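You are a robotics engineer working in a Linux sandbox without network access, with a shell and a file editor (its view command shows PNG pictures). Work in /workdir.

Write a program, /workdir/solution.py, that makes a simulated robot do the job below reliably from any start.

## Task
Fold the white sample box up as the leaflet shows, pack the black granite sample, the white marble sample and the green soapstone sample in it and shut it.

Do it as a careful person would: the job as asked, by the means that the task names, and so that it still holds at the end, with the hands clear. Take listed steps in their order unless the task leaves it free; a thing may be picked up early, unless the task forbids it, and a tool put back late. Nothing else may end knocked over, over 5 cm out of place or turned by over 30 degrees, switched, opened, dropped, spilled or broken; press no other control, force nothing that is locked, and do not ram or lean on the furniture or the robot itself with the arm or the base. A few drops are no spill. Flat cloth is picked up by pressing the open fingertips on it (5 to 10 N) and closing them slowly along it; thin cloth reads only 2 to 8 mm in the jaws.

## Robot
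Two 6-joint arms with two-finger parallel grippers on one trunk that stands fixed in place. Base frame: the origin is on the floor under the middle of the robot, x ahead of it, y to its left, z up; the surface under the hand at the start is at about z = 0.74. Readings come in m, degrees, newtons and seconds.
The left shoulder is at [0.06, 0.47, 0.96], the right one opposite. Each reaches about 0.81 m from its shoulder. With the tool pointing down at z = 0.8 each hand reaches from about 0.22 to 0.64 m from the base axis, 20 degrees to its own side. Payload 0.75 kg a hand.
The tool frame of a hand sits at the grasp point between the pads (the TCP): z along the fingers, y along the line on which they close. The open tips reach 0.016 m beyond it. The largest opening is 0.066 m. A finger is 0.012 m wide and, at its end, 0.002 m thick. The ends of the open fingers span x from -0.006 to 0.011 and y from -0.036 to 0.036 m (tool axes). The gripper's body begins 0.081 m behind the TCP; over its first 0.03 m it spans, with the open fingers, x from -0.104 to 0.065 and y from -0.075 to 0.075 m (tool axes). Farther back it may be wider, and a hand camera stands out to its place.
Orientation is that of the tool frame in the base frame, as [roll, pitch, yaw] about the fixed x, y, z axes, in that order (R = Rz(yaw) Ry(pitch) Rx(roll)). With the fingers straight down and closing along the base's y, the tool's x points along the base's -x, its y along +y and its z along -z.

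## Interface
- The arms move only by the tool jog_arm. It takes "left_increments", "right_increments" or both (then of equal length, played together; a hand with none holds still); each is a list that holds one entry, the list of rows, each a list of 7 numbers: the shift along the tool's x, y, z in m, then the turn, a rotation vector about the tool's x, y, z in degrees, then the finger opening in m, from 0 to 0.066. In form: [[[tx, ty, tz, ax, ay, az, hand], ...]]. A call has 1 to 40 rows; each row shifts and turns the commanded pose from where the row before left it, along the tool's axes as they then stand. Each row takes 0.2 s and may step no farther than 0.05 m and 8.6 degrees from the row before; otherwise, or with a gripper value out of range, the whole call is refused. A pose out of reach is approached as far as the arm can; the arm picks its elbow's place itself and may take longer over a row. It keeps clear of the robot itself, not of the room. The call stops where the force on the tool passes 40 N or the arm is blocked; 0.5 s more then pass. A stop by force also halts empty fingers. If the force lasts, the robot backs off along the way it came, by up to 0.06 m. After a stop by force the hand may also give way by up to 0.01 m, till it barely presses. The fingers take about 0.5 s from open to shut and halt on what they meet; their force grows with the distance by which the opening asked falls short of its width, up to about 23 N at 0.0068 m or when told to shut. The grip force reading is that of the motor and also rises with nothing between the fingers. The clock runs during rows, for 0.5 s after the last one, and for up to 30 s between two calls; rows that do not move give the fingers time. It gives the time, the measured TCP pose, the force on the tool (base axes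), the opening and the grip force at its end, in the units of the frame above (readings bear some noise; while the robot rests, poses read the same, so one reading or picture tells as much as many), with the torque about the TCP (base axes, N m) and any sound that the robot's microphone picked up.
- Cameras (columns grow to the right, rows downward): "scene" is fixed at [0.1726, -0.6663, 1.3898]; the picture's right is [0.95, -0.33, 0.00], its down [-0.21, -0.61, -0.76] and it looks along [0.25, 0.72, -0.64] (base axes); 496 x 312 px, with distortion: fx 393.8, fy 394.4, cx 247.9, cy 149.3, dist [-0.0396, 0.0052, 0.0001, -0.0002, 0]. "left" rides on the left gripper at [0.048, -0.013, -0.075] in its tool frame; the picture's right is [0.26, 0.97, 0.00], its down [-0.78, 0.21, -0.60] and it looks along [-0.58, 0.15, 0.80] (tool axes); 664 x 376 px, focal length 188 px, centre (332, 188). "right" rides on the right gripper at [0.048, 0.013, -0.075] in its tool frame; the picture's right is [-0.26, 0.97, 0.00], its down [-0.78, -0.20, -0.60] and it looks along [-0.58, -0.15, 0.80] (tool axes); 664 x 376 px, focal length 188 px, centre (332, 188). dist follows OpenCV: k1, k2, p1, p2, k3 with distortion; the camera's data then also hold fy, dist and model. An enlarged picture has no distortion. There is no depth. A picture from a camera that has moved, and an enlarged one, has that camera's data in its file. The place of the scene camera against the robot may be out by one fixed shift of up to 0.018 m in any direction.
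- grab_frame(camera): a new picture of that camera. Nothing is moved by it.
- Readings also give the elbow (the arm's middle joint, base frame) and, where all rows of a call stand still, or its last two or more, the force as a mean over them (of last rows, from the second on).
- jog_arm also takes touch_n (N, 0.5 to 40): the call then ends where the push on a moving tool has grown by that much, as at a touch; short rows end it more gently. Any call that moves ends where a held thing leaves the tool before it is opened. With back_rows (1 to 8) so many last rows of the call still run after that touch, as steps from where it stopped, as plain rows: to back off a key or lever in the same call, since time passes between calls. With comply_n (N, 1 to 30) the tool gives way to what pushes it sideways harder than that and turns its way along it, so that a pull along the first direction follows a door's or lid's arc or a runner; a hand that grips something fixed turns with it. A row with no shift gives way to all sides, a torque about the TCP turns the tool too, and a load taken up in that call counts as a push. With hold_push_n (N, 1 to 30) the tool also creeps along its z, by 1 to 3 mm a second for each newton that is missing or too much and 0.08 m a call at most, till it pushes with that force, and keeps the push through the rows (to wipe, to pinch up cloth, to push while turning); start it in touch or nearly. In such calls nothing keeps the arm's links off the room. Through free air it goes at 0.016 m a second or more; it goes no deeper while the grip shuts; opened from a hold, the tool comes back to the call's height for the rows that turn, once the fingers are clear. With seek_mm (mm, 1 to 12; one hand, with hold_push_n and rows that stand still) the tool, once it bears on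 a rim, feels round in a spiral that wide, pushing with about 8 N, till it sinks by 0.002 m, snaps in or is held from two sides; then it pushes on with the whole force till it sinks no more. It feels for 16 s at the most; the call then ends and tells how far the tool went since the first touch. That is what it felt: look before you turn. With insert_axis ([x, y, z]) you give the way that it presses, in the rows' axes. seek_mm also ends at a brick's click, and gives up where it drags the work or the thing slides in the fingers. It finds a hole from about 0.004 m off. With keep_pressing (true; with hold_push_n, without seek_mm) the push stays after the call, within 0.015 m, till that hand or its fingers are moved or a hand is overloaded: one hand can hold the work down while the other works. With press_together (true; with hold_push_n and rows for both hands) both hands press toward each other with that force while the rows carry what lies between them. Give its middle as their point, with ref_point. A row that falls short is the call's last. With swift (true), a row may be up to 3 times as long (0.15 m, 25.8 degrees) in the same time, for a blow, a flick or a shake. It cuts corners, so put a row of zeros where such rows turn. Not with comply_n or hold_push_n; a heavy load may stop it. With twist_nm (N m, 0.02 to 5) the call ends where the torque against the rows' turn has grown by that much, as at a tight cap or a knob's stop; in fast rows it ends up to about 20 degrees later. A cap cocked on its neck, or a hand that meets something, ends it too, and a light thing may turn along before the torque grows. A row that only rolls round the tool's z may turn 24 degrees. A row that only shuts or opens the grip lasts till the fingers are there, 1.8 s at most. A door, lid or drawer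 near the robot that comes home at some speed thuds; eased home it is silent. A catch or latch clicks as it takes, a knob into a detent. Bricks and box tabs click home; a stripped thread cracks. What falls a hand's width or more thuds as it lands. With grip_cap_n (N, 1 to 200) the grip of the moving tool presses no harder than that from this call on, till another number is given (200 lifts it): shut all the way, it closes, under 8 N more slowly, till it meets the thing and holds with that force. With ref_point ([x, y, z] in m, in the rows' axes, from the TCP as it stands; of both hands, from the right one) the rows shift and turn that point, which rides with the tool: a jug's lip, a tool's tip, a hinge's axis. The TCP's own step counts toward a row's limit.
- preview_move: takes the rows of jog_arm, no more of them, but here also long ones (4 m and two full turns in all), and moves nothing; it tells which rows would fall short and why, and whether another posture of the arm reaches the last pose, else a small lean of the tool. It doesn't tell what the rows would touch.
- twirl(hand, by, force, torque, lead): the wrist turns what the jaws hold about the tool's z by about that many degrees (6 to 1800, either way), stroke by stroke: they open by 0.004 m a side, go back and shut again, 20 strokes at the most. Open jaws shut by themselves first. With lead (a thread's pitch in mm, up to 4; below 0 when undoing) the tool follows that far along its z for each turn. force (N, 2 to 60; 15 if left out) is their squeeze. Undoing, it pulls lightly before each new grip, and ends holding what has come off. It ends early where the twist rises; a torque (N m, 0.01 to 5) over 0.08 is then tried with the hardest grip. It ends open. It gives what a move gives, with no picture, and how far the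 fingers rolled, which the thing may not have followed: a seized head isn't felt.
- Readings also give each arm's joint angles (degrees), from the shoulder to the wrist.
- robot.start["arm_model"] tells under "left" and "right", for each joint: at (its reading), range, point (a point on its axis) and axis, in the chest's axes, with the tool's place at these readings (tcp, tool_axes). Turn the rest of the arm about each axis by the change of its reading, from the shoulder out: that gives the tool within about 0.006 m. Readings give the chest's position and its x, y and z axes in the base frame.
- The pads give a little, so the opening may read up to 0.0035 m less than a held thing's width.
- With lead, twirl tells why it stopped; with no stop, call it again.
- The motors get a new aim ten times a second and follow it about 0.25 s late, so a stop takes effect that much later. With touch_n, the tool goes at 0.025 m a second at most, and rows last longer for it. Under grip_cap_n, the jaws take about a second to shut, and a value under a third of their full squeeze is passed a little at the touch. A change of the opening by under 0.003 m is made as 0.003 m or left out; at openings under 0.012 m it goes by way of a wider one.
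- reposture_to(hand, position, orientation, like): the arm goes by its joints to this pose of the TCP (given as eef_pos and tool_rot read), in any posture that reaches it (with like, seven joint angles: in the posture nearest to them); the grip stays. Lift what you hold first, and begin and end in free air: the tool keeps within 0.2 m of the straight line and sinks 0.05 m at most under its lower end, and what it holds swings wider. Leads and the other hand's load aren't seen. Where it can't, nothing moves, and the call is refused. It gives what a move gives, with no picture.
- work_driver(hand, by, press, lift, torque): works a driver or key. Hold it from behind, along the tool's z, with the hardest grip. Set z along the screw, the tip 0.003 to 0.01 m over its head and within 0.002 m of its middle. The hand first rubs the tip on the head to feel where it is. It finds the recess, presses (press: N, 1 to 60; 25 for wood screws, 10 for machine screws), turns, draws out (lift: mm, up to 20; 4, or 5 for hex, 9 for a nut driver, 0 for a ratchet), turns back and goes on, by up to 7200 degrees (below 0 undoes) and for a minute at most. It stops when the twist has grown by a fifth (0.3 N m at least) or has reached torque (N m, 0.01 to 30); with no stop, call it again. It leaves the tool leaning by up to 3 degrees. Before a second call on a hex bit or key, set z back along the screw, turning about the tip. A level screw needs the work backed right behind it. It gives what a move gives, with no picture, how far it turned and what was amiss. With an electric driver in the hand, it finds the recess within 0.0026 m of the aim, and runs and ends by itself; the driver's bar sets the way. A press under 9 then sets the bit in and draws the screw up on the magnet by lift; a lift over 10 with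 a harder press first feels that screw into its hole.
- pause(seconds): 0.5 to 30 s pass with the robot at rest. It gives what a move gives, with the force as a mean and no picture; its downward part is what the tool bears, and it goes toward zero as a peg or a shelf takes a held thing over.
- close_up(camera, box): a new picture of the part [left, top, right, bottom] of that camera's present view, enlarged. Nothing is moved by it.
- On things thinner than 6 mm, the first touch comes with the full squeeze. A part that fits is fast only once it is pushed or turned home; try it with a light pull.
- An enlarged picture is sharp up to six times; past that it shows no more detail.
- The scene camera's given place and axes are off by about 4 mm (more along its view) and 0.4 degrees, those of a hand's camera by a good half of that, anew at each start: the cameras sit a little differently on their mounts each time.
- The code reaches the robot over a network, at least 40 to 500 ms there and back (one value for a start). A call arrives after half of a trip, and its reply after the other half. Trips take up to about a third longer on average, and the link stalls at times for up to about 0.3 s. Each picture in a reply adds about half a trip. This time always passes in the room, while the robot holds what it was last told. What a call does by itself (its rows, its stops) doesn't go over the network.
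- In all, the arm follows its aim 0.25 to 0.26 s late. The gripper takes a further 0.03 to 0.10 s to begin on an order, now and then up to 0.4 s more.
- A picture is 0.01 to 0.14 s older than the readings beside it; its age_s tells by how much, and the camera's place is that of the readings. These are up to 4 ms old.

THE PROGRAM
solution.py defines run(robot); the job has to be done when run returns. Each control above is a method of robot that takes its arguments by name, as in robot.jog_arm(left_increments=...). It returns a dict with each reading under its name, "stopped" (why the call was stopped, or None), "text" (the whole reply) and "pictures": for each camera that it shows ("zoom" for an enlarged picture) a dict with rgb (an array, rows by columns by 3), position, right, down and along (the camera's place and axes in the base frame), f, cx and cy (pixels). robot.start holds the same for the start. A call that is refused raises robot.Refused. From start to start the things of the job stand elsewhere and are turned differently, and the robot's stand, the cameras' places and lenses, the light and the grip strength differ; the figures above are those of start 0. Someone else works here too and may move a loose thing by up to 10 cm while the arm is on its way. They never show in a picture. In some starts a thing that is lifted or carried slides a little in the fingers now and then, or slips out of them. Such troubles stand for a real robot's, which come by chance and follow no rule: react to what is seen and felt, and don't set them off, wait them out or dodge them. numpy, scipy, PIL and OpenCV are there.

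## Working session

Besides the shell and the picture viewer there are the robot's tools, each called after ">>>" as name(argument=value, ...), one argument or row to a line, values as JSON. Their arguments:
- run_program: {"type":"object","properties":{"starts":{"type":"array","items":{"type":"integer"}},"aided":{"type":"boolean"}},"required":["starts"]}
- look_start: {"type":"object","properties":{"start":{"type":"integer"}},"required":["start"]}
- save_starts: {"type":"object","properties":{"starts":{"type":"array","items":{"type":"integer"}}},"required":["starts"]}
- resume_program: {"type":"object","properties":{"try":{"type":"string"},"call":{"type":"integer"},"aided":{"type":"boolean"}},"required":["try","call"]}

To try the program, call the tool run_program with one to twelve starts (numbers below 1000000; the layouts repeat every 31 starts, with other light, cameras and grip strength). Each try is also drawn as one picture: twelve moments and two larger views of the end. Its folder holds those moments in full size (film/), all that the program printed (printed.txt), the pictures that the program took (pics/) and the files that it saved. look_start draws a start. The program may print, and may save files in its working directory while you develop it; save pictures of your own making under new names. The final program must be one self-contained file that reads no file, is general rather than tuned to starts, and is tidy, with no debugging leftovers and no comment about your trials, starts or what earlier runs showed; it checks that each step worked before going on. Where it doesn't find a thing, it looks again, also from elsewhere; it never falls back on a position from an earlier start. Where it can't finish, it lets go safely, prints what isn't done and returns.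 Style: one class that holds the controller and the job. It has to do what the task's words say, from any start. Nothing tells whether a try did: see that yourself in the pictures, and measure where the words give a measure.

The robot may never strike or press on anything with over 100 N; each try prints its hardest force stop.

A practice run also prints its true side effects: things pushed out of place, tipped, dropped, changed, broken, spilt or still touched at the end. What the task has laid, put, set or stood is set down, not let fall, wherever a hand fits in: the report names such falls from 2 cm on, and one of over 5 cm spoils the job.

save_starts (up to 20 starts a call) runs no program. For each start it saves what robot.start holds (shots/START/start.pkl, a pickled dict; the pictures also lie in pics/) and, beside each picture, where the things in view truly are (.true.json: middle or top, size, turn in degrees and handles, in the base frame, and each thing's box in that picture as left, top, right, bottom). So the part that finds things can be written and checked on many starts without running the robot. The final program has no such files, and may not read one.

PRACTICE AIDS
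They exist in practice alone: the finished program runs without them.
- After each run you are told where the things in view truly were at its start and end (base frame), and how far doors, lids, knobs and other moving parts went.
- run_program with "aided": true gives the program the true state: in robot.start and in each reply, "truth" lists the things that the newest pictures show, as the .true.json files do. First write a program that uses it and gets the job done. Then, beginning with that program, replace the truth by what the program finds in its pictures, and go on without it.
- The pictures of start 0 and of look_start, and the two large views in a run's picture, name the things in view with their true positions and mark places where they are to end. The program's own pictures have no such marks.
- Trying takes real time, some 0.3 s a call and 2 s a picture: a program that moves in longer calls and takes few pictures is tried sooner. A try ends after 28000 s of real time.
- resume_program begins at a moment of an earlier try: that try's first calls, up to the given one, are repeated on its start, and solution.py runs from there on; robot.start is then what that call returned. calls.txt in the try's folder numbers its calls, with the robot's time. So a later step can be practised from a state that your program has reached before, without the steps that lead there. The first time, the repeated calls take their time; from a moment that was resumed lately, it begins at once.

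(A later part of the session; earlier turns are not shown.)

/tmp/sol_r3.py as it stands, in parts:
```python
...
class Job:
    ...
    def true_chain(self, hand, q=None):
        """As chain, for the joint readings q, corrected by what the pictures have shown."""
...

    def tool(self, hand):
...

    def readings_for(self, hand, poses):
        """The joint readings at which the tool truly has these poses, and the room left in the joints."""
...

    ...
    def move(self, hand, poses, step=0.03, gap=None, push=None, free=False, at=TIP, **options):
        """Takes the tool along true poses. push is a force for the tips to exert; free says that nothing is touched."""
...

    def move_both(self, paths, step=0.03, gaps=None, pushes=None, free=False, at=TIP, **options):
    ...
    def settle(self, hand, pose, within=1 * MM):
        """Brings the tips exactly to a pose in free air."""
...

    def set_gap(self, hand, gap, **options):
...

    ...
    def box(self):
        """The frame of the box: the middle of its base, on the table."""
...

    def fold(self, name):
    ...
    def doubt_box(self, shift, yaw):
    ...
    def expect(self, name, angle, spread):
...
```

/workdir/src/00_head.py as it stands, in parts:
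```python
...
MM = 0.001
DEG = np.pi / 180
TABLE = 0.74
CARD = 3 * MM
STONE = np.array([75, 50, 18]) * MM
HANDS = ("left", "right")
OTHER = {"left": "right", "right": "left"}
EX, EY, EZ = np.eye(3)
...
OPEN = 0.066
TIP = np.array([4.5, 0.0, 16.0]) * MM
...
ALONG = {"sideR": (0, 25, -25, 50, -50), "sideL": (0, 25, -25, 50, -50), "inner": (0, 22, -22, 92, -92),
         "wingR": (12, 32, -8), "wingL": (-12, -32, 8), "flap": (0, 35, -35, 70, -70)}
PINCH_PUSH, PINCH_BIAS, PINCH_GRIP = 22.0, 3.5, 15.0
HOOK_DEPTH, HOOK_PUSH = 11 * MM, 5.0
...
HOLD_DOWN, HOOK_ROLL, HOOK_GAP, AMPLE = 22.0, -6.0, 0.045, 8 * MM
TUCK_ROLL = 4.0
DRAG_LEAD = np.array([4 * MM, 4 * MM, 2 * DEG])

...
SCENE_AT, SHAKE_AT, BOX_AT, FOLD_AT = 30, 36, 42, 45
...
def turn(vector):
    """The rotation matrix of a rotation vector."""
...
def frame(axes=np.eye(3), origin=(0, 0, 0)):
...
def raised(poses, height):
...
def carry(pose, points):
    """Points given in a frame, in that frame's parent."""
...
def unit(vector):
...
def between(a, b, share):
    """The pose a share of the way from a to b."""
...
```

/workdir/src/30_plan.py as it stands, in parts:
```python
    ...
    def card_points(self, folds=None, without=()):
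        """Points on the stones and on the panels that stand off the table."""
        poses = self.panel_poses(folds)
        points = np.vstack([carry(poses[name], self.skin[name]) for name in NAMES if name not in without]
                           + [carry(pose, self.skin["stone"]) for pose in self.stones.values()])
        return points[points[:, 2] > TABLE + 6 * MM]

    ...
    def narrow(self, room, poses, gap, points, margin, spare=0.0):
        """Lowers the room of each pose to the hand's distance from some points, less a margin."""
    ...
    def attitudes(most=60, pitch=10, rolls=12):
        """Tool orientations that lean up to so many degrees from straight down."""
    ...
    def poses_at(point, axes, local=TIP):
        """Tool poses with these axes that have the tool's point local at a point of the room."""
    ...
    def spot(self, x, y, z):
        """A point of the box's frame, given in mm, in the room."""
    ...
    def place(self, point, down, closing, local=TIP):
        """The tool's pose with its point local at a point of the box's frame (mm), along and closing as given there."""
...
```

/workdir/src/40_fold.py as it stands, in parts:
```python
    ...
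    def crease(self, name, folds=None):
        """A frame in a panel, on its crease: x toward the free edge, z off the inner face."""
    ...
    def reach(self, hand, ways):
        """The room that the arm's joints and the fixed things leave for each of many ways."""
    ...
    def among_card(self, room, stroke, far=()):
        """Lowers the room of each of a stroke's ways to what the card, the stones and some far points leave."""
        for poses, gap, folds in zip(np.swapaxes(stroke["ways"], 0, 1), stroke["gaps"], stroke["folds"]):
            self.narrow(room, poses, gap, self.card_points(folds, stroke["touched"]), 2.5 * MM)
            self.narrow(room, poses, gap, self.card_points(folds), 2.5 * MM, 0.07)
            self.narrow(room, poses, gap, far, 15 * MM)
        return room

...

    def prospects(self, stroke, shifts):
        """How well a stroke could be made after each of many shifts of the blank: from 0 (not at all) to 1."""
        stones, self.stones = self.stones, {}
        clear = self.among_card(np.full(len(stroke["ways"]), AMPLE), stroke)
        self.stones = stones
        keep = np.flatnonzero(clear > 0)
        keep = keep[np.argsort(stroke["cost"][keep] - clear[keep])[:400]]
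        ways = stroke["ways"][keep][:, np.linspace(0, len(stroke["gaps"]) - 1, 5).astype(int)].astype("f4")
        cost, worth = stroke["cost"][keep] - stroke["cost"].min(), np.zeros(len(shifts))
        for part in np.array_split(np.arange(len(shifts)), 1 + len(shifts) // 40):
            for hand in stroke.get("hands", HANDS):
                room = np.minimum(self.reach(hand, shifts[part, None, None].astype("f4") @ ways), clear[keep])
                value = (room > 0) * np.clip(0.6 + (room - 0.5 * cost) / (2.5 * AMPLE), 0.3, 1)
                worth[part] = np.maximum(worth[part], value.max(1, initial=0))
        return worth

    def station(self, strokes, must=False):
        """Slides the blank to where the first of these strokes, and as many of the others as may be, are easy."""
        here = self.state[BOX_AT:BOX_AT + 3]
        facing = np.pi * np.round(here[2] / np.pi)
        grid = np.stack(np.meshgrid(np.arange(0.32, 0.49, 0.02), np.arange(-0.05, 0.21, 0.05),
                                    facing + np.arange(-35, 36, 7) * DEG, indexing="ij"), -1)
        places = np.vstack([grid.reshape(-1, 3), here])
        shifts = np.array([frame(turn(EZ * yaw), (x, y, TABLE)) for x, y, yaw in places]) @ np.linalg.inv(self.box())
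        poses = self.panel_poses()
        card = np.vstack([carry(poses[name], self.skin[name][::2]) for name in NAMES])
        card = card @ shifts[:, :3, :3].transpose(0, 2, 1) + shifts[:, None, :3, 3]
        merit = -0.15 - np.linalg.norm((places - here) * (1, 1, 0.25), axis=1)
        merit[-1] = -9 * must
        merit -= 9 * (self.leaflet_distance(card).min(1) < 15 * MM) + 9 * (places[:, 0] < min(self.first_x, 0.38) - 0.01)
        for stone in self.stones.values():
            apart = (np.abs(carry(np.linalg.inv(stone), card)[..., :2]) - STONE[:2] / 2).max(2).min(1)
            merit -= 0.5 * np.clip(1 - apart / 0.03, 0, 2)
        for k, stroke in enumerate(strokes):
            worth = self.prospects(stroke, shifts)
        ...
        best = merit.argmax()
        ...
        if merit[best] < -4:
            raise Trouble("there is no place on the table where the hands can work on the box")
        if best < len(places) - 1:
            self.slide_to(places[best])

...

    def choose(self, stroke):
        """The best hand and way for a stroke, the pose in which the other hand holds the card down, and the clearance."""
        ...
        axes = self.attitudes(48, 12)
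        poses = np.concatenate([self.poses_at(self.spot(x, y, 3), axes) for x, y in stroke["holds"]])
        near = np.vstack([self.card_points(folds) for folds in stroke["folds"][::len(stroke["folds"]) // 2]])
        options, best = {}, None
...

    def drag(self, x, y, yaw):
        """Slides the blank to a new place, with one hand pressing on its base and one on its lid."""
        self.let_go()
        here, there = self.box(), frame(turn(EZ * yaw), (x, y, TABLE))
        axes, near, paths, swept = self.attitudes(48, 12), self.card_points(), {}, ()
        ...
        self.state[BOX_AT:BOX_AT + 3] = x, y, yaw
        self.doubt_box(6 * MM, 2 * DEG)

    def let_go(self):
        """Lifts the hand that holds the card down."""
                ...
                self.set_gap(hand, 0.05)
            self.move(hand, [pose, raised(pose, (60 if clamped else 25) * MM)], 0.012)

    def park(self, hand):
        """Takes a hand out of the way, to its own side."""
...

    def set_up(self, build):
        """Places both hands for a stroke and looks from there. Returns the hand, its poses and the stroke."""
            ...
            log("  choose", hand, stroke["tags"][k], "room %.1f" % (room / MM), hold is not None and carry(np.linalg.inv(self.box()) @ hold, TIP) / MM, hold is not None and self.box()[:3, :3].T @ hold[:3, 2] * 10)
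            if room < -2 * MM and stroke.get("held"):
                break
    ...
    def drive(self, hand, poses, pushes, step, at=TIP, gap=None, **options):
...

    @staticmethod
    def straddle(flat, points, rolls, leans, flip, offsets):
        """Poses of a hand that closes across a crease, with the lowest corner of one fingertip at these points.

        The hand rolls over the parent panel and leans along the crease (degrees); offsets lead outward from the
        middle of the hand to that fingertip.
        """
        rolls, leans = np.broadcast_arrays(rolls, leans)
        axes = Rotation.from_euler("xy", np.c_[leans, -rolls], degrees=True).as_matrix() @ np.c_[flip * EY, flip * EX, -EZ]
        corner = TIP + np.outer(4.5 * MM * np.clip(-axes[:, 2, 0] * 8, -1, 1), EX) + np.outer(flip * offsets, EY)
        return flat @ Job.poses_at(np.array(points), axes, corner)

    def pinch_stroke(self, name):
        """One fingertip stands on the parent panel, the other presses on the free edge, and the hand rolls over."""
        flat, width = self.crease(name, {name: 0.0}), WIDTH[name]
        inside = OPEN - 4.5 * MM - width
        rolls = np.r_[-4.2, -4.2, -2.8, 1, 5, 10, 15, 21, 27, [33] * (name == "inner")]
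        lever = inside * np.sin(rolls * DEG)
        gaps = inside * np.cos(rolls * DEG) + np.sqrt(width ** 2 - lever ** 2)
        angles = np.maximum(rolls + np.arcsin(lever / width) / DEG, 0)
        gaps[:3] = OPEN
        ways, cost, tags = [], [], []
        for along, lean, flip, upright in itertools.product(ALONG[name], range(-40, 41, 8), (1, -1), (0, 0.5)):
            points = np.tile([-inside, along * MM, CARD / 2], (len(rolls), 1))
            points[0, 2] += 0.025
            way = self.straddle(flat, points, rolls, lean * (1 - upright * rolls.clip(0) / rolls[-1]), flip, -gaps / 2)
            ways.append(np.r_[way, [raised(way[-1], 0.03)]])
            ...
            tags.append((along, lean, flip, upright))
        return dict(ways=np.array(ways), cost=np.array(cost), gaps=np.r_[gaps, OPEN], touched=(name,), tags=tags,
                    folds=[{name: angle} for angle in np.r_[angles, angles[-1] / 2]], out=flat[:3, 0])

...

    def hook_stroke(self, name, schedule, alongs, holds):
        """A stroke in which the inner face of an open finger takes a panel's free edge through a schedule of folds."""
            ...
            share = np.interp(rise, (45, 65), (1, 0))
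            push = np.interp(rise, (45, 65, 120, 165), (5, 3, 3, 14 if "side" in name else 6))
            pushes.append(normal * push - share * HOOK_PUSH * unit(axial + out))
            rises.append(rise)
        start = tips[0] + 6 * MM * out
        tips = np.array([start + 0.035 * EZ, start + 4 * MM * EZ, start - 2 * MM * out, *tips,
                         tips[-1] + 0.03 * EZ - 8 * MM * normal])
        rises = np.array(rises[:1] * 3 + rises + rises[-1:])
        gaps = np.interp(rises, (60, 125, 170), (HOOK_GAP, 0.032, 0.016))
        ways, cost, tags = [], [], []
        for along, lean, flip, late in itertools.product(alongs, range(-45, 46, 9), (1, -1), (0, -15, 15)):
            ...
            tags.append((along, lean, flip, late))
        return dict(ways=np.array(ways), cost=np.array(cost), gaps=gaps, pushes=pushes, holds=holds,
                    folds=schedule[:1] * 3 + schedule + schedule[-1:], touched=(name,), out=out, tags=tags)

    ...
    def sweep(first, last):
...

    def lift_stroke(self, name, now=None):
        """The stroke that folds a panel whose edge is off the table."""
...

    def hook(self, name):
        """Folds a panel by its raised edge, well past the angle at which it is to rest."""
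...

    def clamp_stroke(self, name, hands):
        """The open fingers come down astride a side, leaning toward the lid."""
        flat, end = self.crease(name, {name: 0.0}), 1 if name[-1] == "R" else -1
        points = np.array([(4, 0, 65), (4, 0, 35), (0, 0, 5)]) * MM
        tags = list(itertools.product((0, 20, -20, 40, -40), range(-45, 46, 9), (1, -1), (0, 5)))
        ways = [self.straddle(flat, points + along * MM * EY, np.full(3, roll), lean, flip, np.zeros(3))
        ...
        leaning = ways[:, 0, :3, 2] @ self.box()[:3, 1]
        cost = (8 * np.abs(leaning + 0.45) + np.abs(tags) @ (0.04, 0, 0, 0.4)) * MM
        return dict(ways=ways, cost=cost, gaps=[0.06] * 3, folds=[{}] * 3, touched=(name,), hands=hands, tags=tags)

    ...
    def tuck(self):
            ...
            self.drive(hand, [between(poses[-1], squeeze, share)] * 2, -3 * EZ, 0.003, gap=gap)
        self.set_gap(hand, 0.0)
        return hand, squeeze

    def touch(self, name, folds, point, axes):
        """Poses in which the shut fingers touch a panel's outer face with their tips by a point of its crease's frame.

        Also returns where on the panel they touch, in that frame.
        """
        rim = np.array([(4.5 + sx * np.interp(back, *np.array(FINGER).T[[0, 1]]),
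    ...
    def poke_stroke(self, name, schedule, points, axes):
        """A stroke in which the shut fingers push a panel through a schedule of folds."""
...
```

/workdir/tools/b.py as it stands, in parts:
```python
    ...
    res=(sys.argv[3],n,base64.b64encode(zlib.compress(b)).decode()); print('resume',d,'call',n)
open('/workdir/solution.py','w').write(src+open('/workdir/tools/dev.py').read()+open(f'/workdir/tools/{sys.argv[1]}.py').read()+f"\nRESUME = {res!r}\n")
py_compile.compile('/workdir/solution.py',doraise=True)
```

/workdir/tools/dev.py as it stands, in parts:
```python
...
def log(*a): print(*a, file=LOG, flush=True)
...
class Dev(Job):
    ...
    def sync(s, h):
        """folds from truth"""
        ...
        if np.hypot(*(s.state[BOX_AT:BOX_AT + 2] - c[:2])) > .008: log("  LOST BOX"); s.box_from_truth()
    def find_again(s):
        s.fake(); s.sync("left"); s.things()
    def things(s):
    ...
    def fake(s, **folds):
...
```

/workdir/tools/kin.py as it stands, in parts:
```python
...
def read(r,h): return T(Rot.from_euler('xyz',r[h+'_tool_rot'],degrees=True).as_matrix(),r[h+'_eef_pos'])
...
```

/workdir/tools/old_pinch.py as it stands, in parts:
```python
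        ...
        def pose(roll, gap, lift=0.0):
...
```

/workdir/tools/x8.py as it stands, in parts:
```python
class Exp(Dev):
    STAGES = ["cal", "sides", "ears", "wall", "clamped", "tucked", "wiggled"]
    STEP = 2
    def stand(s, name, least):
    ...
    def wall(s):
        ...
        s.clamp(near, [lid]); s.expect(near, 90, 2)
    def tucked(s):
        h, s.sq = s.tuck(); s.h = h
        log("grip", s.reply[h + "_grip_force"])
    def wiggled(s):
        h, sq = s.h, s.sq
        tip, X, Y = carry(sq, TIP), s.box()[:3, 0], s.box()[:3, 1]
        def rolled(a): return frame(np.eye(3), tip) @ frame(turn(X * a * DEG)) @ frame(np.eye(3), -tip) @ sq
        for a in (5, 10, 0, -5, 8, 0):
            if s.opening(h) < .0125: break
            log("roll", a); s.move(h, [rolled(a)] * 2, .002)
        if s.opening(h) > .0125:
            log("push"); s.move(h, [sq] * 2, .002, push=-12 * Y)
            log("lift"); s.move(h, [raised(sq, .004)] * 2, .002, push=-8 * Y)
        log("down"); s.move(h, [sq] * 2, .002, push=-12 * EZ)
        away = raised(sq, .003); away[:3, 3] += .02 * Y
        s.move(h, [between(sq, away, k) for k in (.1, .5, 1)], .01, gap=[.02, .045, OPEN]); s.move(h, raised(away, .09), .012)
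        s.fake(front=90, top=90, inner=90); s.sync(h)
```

```bash
cd /workdir
python3 - <<'E'
p='src/40_fold.py'; s=open(p).read()

# ---- carrying by a clamped wall
s=s.replace('''    def prospects(self, stroke, shifts):
        """How well a stroke could be made after each of many shifts of the blank: from 0 (not at all) to 1."""''','''    def prospects(self, stroke, shifts, also_here=False):
        """How well a stroke could be made after each of many shifts of the blank: from 0 (not at all) to 1."""''')
s=s.replace('''        for part in np.array_split(np.arange(len(shifts)), 1 + len(shifts) // 40):
            for hand in stroke.get("hands", HANDS):
                room = np.minimum(self.reach(hand, shifts[part, None, None].astype("f4") @ ways), clear[keep])
''','''        for hand in stroke.get("hands", HANDS):
            most = np.minimum(clear[keep], self.reach(hand, ways)) if also_here else clear[keep]
            for part in np.array_split(np.arange(len(shifts)), 1 + len(shifts) // 40):
                room = np.minimum(self.reach(hand, shifts[part, None, None].astype("f4") @ ways), most)
''')
s=s.replace('''        merit = -0.15 - np.linalg.norm((places - here) * (1, 1, 0.25), axis=1)
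        merit[-1] = -9 * must
''','''        grips = [self.prospects(self.clamp_stroke(name), shifts, True) for name in self.handles()]
        carried = np.max(grips + [np.zeros(len(shifts))], 0) > 0.5
        merit = np.where(carried, -0.2, -1.2) - np.linalg.norm((places - here) * (1, 1, 0.25), axis=1) * np.where(carried, 1, 8)
        merit[-1] = -9 * must
''')
a=s.index("        if best < len(places) - 1:"); b=s.index("    def choose(self")
s=s[:a]+'''        if best < len(places) - 1 and carried[best]:
            self.slide(self.handles()[np.argmax([grip[best] for grip in grips])], places[best])
        elif best < len(places) - 1:
            self.drag(places[best])

    def handles(self):
        """The walls by which the box can be taken."""
        return [name for name in ("sideL", "sideR") if self.fold(name) > 55] + ["front"] * bool(self.fold("front") > 80)

    def slide(self, name, place):
        """Takes the box by a wall and slides it to a new place."""
        there = frame(turn(EZ * place[2]), (*place[:2], TABLE))

        def build():
            stroke, here = self.clamp_stroke(name), self.box()
            low = np.linalg.inv(here) @ stroke["ways"][:, -1]
            onward = [between(here, there, share) @ low for share in (0.25, 0.5, 0.75, 1)]
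            return dict(stroke, ways=np.concatenate([stroke["ways"], np.stack(onward + [raised(onward[-1], 0.06)], 1)], 1))

        self.let_go()
        hand, poses, _ = self.set_up(build, settled=True)
        if self.room(OTHER[hand], self.tool(OTHER[hand])[None], OPEN, (), raised(self.card_points_at(there), 0.02), reach=False)[0] < 0.03:
            self.park(OTHER[hand])
        self.move(hand, poses[1:3], 0.012, free=True)
        self.move(hand, [poses[2]] * 4, gap=np.linspace(0.04, 0, 4))
        self.move(hand, poses[3:7], 0.012)
        self.set_gap(hand, 0.05)
        self.move(hand, poses[7], 0.015)
        self.state[BOX_AT:BOX_AT + 3] = place
        self.doubt_box(4 * MM, 2 * DEG)
        self.find_again(hand)

    def card_points_at(self, there):
        """Points on the standing panels, as the box is now and on its way to another place."""
        here = self.box()
        return np.vstack([carry(between(here, there, share) @ np.linalg.inv(here), self.card_points()[::3]) for share in (0, 0.5, 1)])

'''+s[b:]
s=s.replace("raised(self.card_points_at(there), 0.02)","self.card_points_at(there)")
s=s.replace('''    def drag(self, x, y, yaw):
        """Slides the blank to a new place, with one hand pressing on its base and one on its lid."""
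        self.let_go()
''','''    def drag(self, place):
        """Draws the flat blank toward a new place, with one hand pressing on its base and one on its lid."""
        self.let_go()
        x, y, yaw = place + np.clip((place - self.state[BOX_AT:BOX_AT + 3]) / 2, -DRAG_LEAD, DRAG_LEAD)
''')
s=s.replace('''        self.doubt_box(6 * MM, 2 * DEG)

    def let_go''','''        self.doubt_box(30 * MM, 10 * DEG)
        self.find_again(OTHER[lid_hand])

    def let_go''')
s=s.replace("raised(pose, (60 if clamped else 25) * MM)], 0.012)","raised(pose, 0.06)], 0.015)")
s=s.replace('''    def set_up(self, build):''','''    def set_up(self, build, settled=False):''').replace('''if room < -2 * MM and stroke.get("held"):''','''if room < -2 * MM and (settled or stroke.get("held")):''')

# ---- pinch with a holder
s=s.replace('''touched=(name,), tags=tags,
                    folds=[{name: angle} for angle in np.r_[angles, angles[-1] / 2]], out=flat[:3, 0])''','''touched=(name,), tags=tags,
                    folds=[{name: angle} for angle in np.r_[angles, angles[-1] / 2]], out=flat[:3, 0], holds=self.holds_for(name))''')
a=s.index("    def lift_stroke(self"); b=s.index("    def hook(self")
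s=s[:a]+'''    @staticmethod
    def holds_for(name):
        """Where one hand may hold the card down while the other folds this panel."""
        end = 1 if name[-1] == "R" else -1
        if name == "inner":
            return [(x, y) for x in (0, 40, -40) for y in (-5, 20)]
        if name == "flap":
            return [(x, y) for x in (0, 40, -40, 70, -70) for y in (172, 195)]
        return [(end * x, y) for x in (10, -25) for y in ((-40, 0, 40) if "side" in name else (135, 165, 200))]

    def lift_stroke(self, name, now=None):
        """The stroke that folds a panel whose edge is off the table."""
        now = now or {panel: self.fold(panel) for panel in (name, "front", "top")}
        if name == "inner":
            bent = now["top"] + now["inner"]
            keys = [(angle, bent + (max(bent, 24) - bent) * min(1, (angle - now["front"]) / 20))
                    for angle in np.linspace(now["front"], 96, 8)]
            schedule = [dict(front=angle, top=bent / 2, inner=bent / 2) for angle, bent in keys]
            return self.hook_stroke(name, schedule, (0, 22, -22))
        schedule = [{name: angle} for angle in self.sweep(now[name], OVERBEND[name[:4]])]
        for folds in schedule if "side" in name else ():
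            folds.update(dict.fromkeys(("front ear" + name[-1], "back ear" + name[-1]),
                                       np.interp(folds[name], (138, 160), (0, -78))))
        return self.hook_stroke(name, schedule, ALONG[name])

'''+s[b:]
s=s.replace("def hook_stroke(self, name, schedule, alongs, holds):","def hook_stroke(self, name, schedule, alongs):").replace("pushes=pushes, holds=holds,","pushes=pushes, holds=self.holds_for(name),")
s=s.replace('''            push = np.interp(rise, (45, 65, 120, 165), (5, 3, 3, 14 if "side" in name else 6))
            pushes.append(normal * push - share * HOOK_PUSH * unit(axial + out))
''','''            push = np.interp(rise, (45, 65, 120, 165), (5, 3, 3, 15 if "side" in name else 6))
            pushes.append(normal * push - share * HOOK_PUSH * unit(axial + out) - np.interp(rise, (140, 172), (0, 7)) * out)
''')
s=s.replace('''                         tips[-1] + 0.03 * EZ - 8 * MM * normal])
        rises = np.array(rises[:1] * 3 + rises + rises[-1:])
        gaps = np.interp(rises, (60, 125, 170), (HOOK_GAP, 0.032, 0.016))
''','''                         tips[-1] + max(0.03, TABLE + 0.075 - tips[-1][2]) * EZ - 8 * MM * normal])
        rises = np.array(rises[:1] * 3 + rises + rises[-1:])
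        gaps = np.interp(rises, (60, 125, 170), (HOOK_GAP, 0.032, 0.02))
''')
s=s.replace('''folds=schedule[:1] * 3 + schedule + schedule[-1:], touched=(name,), out=out''','''folds=schedule[:1] * 3 + schedule + [{key: 0.55 * angle for key, angle in schedule[-1].items()}],
                    touched=(name,), out=out''')

# ---- clamp for the front wall too
s=s.replace('''    def clamp_stroke(self, name, hands):
        """The open fingers come down astride a side, leaning toward the lid."""
        flat, end = self.crease(name, {name: 0.0}), 1 if name[-1] == "R" else -1
        points = np.array([(4, 0, 65), (4, 0, 35), (0, 0, 5)]) * MM
''','''    def clamp_stroke(self, name, hands=HANDS):
        """The open fingers come down astride a wall; at a side they lean toward the lid if they can."""
        flat, lean_out = self.crease(name, {name: 0.0}), 25 * np.cos(self.fold(name) * DEG)
        points = (np.array([(lean_out, 0, 65), (lean_out, 0, 35), (0, 0, 7)]) - 3.3 * EX * (name == "front")) * MM
''')
s=s.replace('''cost = (8 * np.abs(leaning + 0.45) + np.abs(tags) @ (0.04, 0, 0, 0.4)) * MM
        return dict(ways=ways, cost=cost, gaps=[0.06] * 3, folds=[{}] * 3, touched=(name,), hands=hands, tags=tags)''','''cost = (8 * np.abs(leaning + 0.45) * (name != "front") + np.abs(tags) @ (0.04, 0.03, 0, 0.4)) * MM
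        return dict(ways=ways, cost=cost, gaps=[0.06] * 3, folds=[{}] * 3, hands=hands, tags=tags,
                    touched=(name, "top", "inner") if name == "front" else (name,))''')
s=s.replace('''        self.set_gap(hand, 0.0)
        return hand, squeeze
''','''        self.set_gap(hand, 0.0)
        self.move(hand, [squeeze] * 2, 0.002, push=-12 * EZ)
        away = raised(squeeze, 3 * MM)
        away[:3, 3] += 0.02 * self.box()[:3, 1]
        self.move(hand, [between(squeeze, away, share) for share in (0.1, 0.5, 1)], 0.01, gap=[0.02, 0.045, OPEN])
        self.move(hand, raised(away, 0.09), 0.015)
        return hand
''')
open(p,'w').write(s)

p='src/00_head.py'; s=open(p).read()
s=s.replace("PINCH_PUSH, PINCH_BIAS, PINCH_GRIP = 22.0, 3.5, 15.0","PINCH_PUSH, PINCH_BIAS, PINCH_GRIP = 23.0, 6.0, 15.0\nOVERBEND = {\"side\": 172, \"wing\": 145, \"flap\": 140}")
s=s.replace("DRAG_LEAD = np.array([4 * MM, 4 * MM, 2 * DEG])","DRAG_LEAD = np.array([15 * MM, 15 * MM, 6 * DEG])\nBERTHS = (-62, 0, 62)")
open(p,'w').write(s)
p='tools/dev.py'; s=open(p).read()
s=s.replace('''    def find_again(s):
        s.fake(); s.sync("left"); s.things()''','''    def find_again(s, h):
        s.fake(); s.sync(h); s.things()''')
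open(p,'w').write(s)
E
cat > src/50_pack.py <<'E'

    # ---------------------------------------------------------------- packing

    def grip_stroke(self, name, berths):
        """The ways to take a stone by its long faces and to set it down in one of these berths."""
        stone, ways, cost, tags = self.stones[name], [], [], []
        for lean, flip, end, berth, y in itertools.product(range(-40, 41, 8), (1, -1), (1, -1), berths, (0, 8, -8)):
            axes = turn(EY * lean * DEG) @ np.c_[-flip * EX, flip * EY, -EZ]
            grip = self.poses_at(np.array([0, 0, -2 * MM]), axes)
            taken = stone @ grip
            placed = self.box() @ frame(turn(EZ * end * np.pi / 2), (berth * MM, y * MM, CARD + STONE[2] / 2)) @ grip
            ways.append([raised(taken, 0.06), taken, raised(taken, CARRY), raised(placed, CARRY), placed, raised(placed, 0.06)])
            cost.append((0.1 * abs(lean) + 0.2 * abs(y) + 0.02 * (62 - abs(berth))) * MM)
            tags.append((lean, flip, end, berth, y))
        return dict(ways=np.array(ways), cost=np.array(cost), gaps=[OPEN, OPEN, 0.05, 0.05, 0.054, 0.054], folds=[{}] * 6,
                    touched=(name,), tags=tags)

    def pack(self, name, berths):
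        hand, poses, stroke = self.set_up(lambda: self.grip_stroke(name, berths))
        self.move(hand, poses[1], 0.012, free=True)
        self.settle(hand, poses[1], 2 * MM)
        self.move(hand, [poses[1]] * 3, gap=[0.058, 0.05, 0.03])
        self.set_gap(hand, 0.03)
        weight = 1.8 * EZ
        self.move(hand, poses[2], 0.012, push=weight)
        over = [frame(between(poses[2], poses[3], share)[:3, :3], poses[2, :3, 3] + share * (poses[3, :3, 3] - poses[2, :3, 3])) for share in (0.5, 1)]
        q = self.readings_for(hand, poses[2:4])[0]
        way = [self.true_chain(hand, q[0] + share * (q[1] - q[0]))[0] for share in np.linspace(0, 1, 7)[1:]]
        way = [frame(turn(EZ * np.arctan2(*(pose[:3, :3] @ poses[2, :3, :3].T)[[1, 0], 0])) @ poses[2, :3, :3], (*pose[:2, 3], poses[3, 2, 3])) for pose in way]
        self.move(hand, way, 0.025, push=weight)
        self.move(hand, raised(poses[4], 12 * MM), 0.01, push=weight)
        self.move(hand, [poses[4], raised(poses[4], -1 * MM)], 0.003, push=[weight, -4 * EZ])
        self.set_gap(hand, 0.054)
        self.move(hand, poses[5], 0.012)
        return hand, stroke

    # ---------------------------------------------------------------- the lid

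    def press_stroke(self, points, hands=HANDS, folds=({}, {})):
        """The shut fingers come down on one of some points of the box (mm)."""
        axes = self.attitudes(36, 12)
        low = np.concatenate([self.poses_at(self.spot(*point), axes) for point in points])
        cost = 8 * MM * (1 + low[:, 2, 2]) + 3 * MM * np.abs(low[:, :3, 1] @ self.box()[:3, 1])
        return dict(ways=np.stack([raised(low, 0.03), low], 1), cost=cost, gaps=[0.0] * 2, folds=folds, hands=hands,
                    touched=("front", "top", "inner", "lid", "flap"), tags=low[:, :3, 2] @ self.box()[:3, :3] * 10)

    def flap_stroke(self):
        """The fingers take the standing flap and lift the lid by it."""
        first, flap = self.fold("back"), self.fold("flap")
        schedule = [dict(back=angle, flap=flap - 0.15 * (angle - first)) for angle in np.linspace(first, 62, 6)]
        panels = np.array([self.crease("flap", folds) for folds in schedule])
        ways, cost, tags = [], [], []
        for along, lean, flip in itertools.product((0, 25, -25, 50, -50), range(-45, 46, 9), (1, -1)):
            grip = self.poses_at(np.array([15, along, 0]) * MM, turn(EZ * lean * DEG) @ np.c_[flip * EY, -flip * EZ, -EX])
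            back = frame(origin=-0.045 * turn(EZ * lean * DEG) @ -EX)
            ways.append([panels[0] @ back @ grip, *(panels @ grip), panels[-1] @ back @ grip])
            cost.append((0.05 * abs(lean) + 0.04 * abs(along)) * MM)
            tags.append((along, lean, flip))
        return dict(ways=np.array(ways), cost=np.array(cost), gaps=[0.04, 0.04] + [0.003] * 5 + [0.04], tags=tags,
                    folds=schedule[:1] + schedule + schedule[-1:], touched=("flap",), holds=[(x, -68, 48) for x in (0, 40, -40)])

    def lift_lid(self):
        hand, poses, stroke = self.set_up(self.flap_stroke)
        self.move(hand, poses[1], 0.01, free=True)
        self.move(hand, [poses[1]] * 3, gap=[0.025, 0.01, 0.0])
        for k in range(2, len(poses) - 1, self.STEP):
            self.drive(hand, poses[k:min(k + self.STEP, len(poses) - 1)], 2 * EZ, 0.012)
        self.set_gap(hand, 0.04)
        self.move(hand, poses[-1], 0.015)
        return hand

    def lid_stroke(self):
        """The shut fingers push the lid up from behind and over, until the flap hangs just above the front wall."""
        back, lid = self.fold("back"), self.fold("lid")
        schedule = [dict(back=angle, lid=lid) for angle in self.sweep(back, 90)]
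        schedule += [dict(back=90, lid=angle) for angle in np.linspace(max(lid, 20), 42, 3)]
        axes = self.attitudes(72, 12)
        axes = axes[axes[:, :, 2] @ self.box()[:3, 1] < -0.3]
        points = np.array([(np.interp(folds["back"], (30, 70), (122, 108)), 0) for folds in schedule]) * MM
        stroke = self.poke_stroke("lid", schedule + [dict(back=90, lid=70), dict(back=90, lid=90)], np.r_[points, points[-2:]], axes)
        ways = stroke["ways"][:, :-2]
        ways[:, 0] = ways[:, 1]
        ways[:, 0, :3, 3] += 0.035 * self.box()[:3, 1]
        count = len(schedule) + 2
        return dict(stroke, ways=ways, gaps=stroke["gaps"][:count], folds=stroke["folds"][:count], touched=("lid", "flap"),
                    cost=10 * MM * np.abs(axes[:, :, 2] @ self.box()[:3, 1] + 0.75) + 5 * MM * np.abs(axes[:, :, 2] @ self.box()[:3, 0]),
                    holds=[(x, -68, 48) for x in (0, 40, -40)])

    def guide_stroke(self, hand):
        """The shut fingers push the hanging flap in behind the front wall."""
        axes = self.attitudes(72, 12)
        axes = axes[axes[:, :, 2] @ self.box()[:3, 1] > 0.55]
        points = ((-115, 85), (-95, 71), (-53, 70), (-55, 57), (-95, 66))
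        ways = np.concatenate([np.stack([self.poses_at(self.spot(x, y, z), axes) for y, z in points], 1) for x in (0, 30, -30)])
        cost = 10 * MM * np.abs(ways[:, 0, :3, 2] @ self.box()[:3, 1] - 0.8) + 3 * MM * np.abs(ways[:, 0, 2, 1])
        folds = [dict(back=90, lid=70, flap=flap) for flap in (70, 70, 110)] + [dict(back=90, lid=78, flap=105)] * 2
        return dict(ways=ways, cost=cost, gaps=[0.0] * 5, folds=folds, touched=("flap",), hands=[hand], held=True,
                    tags=ways[:, 0, :3, 2] @ self.box()[:3, :3] * 10)

    def shut(self):
        hand, poses, stroke = self.set_up(self.lid_stroke)
        self.move(hand, poses[1], 0.012, free=True)
        for k in range(2, len(poses) - 2, self.STEP):
            e = min(k + self.STEP, len(poses) - 2)
            self.drive(hand, poses[k:e], 2 * np.array(stroke["pushes"][k - 2:e - 2]), 0.012)
        guide, axes = OTHER[hand], poses[:1, :3, :3]

        def on_lid(angle):
            return self.touch("lid", dict(back=90, lid=angle), np.array([108, 0]) * MM, axes)[0][0]

        self.expect("back", 90, 1)
        self.expect("lid", 42, 3)
        (_, hold), self.holding = self.holding, None
        self.move(guide, [hold, raised(hold, 0.01), frame(hold[:3, :3], hold[:3, 3] + 0.02 * EZ - 0.05 * self.box()[:3, 1])], 0.012)
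        self.drive(hand, [on_lid(56), on_lid(70)], -2 * EZ, 0.008)
        self.expect("lid", 70, 2)
        _, way, _ = self.set_up(lambda: self.guide_stroke(guide))
        self.drive(guide, way[1], None, 0.01)
        self.drive(guide, way[2], 2 * self.box()[:3, 1], 0.006)
        self.move_both({hand: [on_lid(76.5)], guide: [way[3]]}, 0.004, pushes={hand: -3 * EZ, guide: 2 * self.box()[:3, 1]})
        self.drive(hand, on_lid(81), -4 * EZ, 0.003)
        self.drive(guide, way[4], None, 0.01)
        self.drive(hand, on_lid(86), -5 * EZ, 0.004)
        self.drive(hand, on_lid(90), -8 * EZ, 0.004)
        self.drive(hand, [on_lid(90)] * 2, -18 * EZ, 0.004)
        self.drive(hand, [on_lid(90), raised(on_lid(90), 0.01)], None, 0.004)
        self.drive(hand, raised(on_lid(90), 0.06), None, 0.012)
        return hand
E
python3 - <<'E'
p='/workdir/src/40_fold.py'; s=open(p).read()
s=s.replace("self.poses_at(self.spot(x, y, 3), axes) for x, y in stroke[\"holds\"]])","self.poses_at(self.spot(*(point + (3,))[:3]), axes) for point in stroke[\"holds\"]])")
s=s.replace("""near = np.vstack([self.card_points(folds) for folds in stroke["folds"][::len(stroke["folds"]) // 2]])""","""under = ("front", "top", "inner") * (len(stroke["holds"][0]) > 2)
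        near = np.vstack([self.card_points(folds, under) for folds in stroke["folds"][::(len(stroke["folds"]) - 1) // 2]])""")
s=s.replace("""self.narrow(room, poses, gap, self.card_points(folds), 2.5 * MM, 0.07)""","""self.narrow(room, poses, gap, self.card_points(folds), 2.5 * MM, 0.07)""")
open(p,'w').write(s)
p='/workdir/src/30_plan.py'; s=open(p).read()
s=s.replace("""for pose in self.stones.values()])""","""for name, pose in self.stones.items() if name not in without])""")
open(p,'w').write(s)
p='/workdir/src/00_head.py'; s=open(p).read()
s=s.replace("BERTHS = (-62, 0, 62)","BERTHS, CARRY = (-62, 0, 62), 58 * MM")
open(p,'w').write(s)
p='/workdir/tools/x8.py'; s=open(p).read()
a=s.index("    def tucked")
s=s[:a]+'''    def tucked(s):
        s.STEP = 3
        h = s.tuck(); s.fake(front=90, top=90, inner=90); s.sync(h)
    def wiggled(s): pass
    def pressed(s):
        s.let_go()
        h, p, _ = s.set_up(lambda: s.press_stroke([(0, -67, 48)]))
        for f in (8, 16, 26): s.move(h, [p[1]] * 2, .005, push=-f * EZ)
        s.move(h, [p[1], p[0]], .01); s.sync(h); s.things()
    def packed(s):
        berths = list(BERTHS)
        for n in sorted(s.stones, key=lambda n: s.stones[n][1, 3]):
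            h, st = s.pack(n, berths)
            x = carry(np.linalg.inv(s.box()) @ s.tool(h), TIP)[0] / MM
            b = min(berths, key=lambda b: abs(b - x)); berths.remove(b)
            if type(s.robot.r).__name__ == "Fake":
                for t in s.robot.start["truth"]:
                    if t["name"] == n: t["centre"] = list(s.spot(b, 0, 12)); t["yaw"] = s.state[BOX_AT + 2] / DEG
            s.sync(h); s.things(); log(n, carry(np.linalg.inv(s.box()), s.stones[n][:3, 3]) / MM)
    def wings(s):
        s.STEP = 4
        order = ["wingL", "wingR", "flap"]
        s.station([s.lift_stroke(m, {m: 12}) for m in order] + [s.pinch_stroke(m) for m in order[:2]])
        for n in order: s.stand(n, 55)
    def lifted(s):
        s.STEP = 1
        h = s.lift_lid(); s.fake(back=24); s.sync(h)
    def closed(s):
        s.STEP = 1
        h = s.shut(); s.sync(h)
'''
s=s.replace('"tucked", "wiggled"]','"tucked", "wiggled", "pressed", "wings", "packed", "lifted", "closed"]')
open(p,'w').write(s)
p='/workdir/tools/fake.py'; s=open(p).read()
open(p,'w').write(s)
E
python3 tools/b.py x8 && time python3 tools/fake.py 0; grep -E "choose|TROUB|==|station|worth" /tmp/log.txt | cut -c1-150
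```

```text
MARK cal 11
MARK sides 62
MARK ears 123
MARK wall 149
MARK clamped 163
MARK tucked 179
MARK wiggled 180
MARK pressed 190
MARK wings 262
MARK packed 303
MARK lifted 318
MARK closed 350
   worth here 1.00, best 1.00
   worth here 0.99, best 1.00
   worth here 1.00, best 1.00
  station [ 371.   58. -141.] [ 371.   58. -141.] 2.99 2.99
== sideL 0.0
  choose left (0, 0, 1, 0) room 10.7 [25. 40.  3.] [-3.7 -4.6 -8.1]
== sideL 10.183737453730467
  choose left (0, 0, 1, 0) room 15.7 [25. 40.  3.] [-3.7 -4.6 -8.1]
== sideL 46.520177053507524
   worth here 0.99, best 1.00
   worth here 0.99, best 1.00
  station [ 371.   58. -141.] [ 371.   58. -141.] 1.98 1.98
== sideR 0.0
  choose right (25, 0, -1, 0) room 10.6 [-25. -40.   3.] [ 4.1  1.9 -8.9]
== sideR 10.183737453730467
  choose right (25, 0, -1, 0) room 10.2 [-25. -40.   3.] [ 4.1  1.9 -8.9]
== sideR 46.520177053507524
   worth here 0.47, best 0.99
   worth here 0.97, best 0.97
   worth here 0.64, best 0.99
   worth here 0.95, best 0.95
  station [ 371.   58. -141.] [ 420.   50. -187.] 3.03 3.29
  choose right (0, -27, -1, 0) room 21.8 False False
  choose left [ 3.4  4.4 -8.3  3.5] room 8.0 [-35.  30.   3.] [ 0.5 -4.  -9.1]
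  choose left [-2.6  5.6 -7.9  2.6] room 8.0 [-35.  30.   3.] [ 0.5 -4.  -9.1]
  choose right [-3.4 -4.4 -8.3  3.9] room 7.1 [ 35. -30.   3.] [-0.3  2.1 -9.8]
  choose right [ 2.6 -5.6 -7.9  4.5] room 3.5 [ -0. -30.   3.] [-0.3  2.1 -9.8]
== inner 0.0
  choose left (0, -16, 1, 0) room 8.7 [-40.  20.   3.] [-1.2 -6.  -7.9]
== inner 9.733835345042685
  choose left (0, 0, 1, 0) room 7.2 [ 0. 20.  3.] [ 0.7 -5.8 -8.1]
== inner 83.9347496861479
  choose left (40, -9, -1, 5) room 8.1 False False
  choose right (0, -27, -1, 0) room 18.8 False False
  choose left (20, 0, 1) room 9.9 False False
  choose left [  0.   0. -10.] room 49.5 False False
   worth here 1.00, best 1.00
   worth here 0.87, best 1.00
   worth here 1.00, best 1.00
   worth here 1.00, best 1.00
   worth here 1.00, best 1.00
  station [ 420.   50. -187.] [ 420.   50. -187.] 4.87 4.87
== wingL 0.0
  choose right (-12, 0, -1, 0) room 8.7 [ 25. 135.   3.] [-6.   1.2 -7.9]
== wingL 8.226663280938906
  choose right (-12, 0, -1, 0) room 8.7 [ 25. 135.   3.] [-6.   1.2 -7.9]
== wingL 33.85567605552298
== wingR 0.0
  choose right (-8, -16, 1, 0) room 2.4 [-25. 135.   3.] [-0.7  5.8 -8.1]
== wingR 8.226663280938906
  choose left (12, 36, -1, 0) room 6.0 [-25. 200.   3.] [ 2.5 -3.8 -8.9]
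== wingR 33.85567605552298
== flap 0.0
  choose right (35, -8, 1, 0) room 0.2 [ 70. 172.   3.] [-4.4  3.4 -8.3]
== flap 8.249158386373301
  choose right (0, -18, 1, 0) room 9.0 [ 70. 172.   3.] [-2.5  3.8 -8.9]
== flap 33.946306834226725
  choose right (16, -1, 1, 0, 0) room 15.2 False False
  choose left (0, 1, 1, 62, 0) room 0.6 False False
  choose left (-8, 1, 1, -62, 0) room 0.4 False False
  choose right (25, -36, 1) room 4.3 [-40. -68.  48.] [  0.   0. -10.]
  choose right [-0.9 -7.5 -6.5] room 8.3 [ 40. -68.  48.] [ 1.5  4.3 -8.9]
  choose left [-1.2  9.4 -3.1] room 2.7 False False
real	1m56.129s
user	1m41.999s
sys	0m6.724s
```

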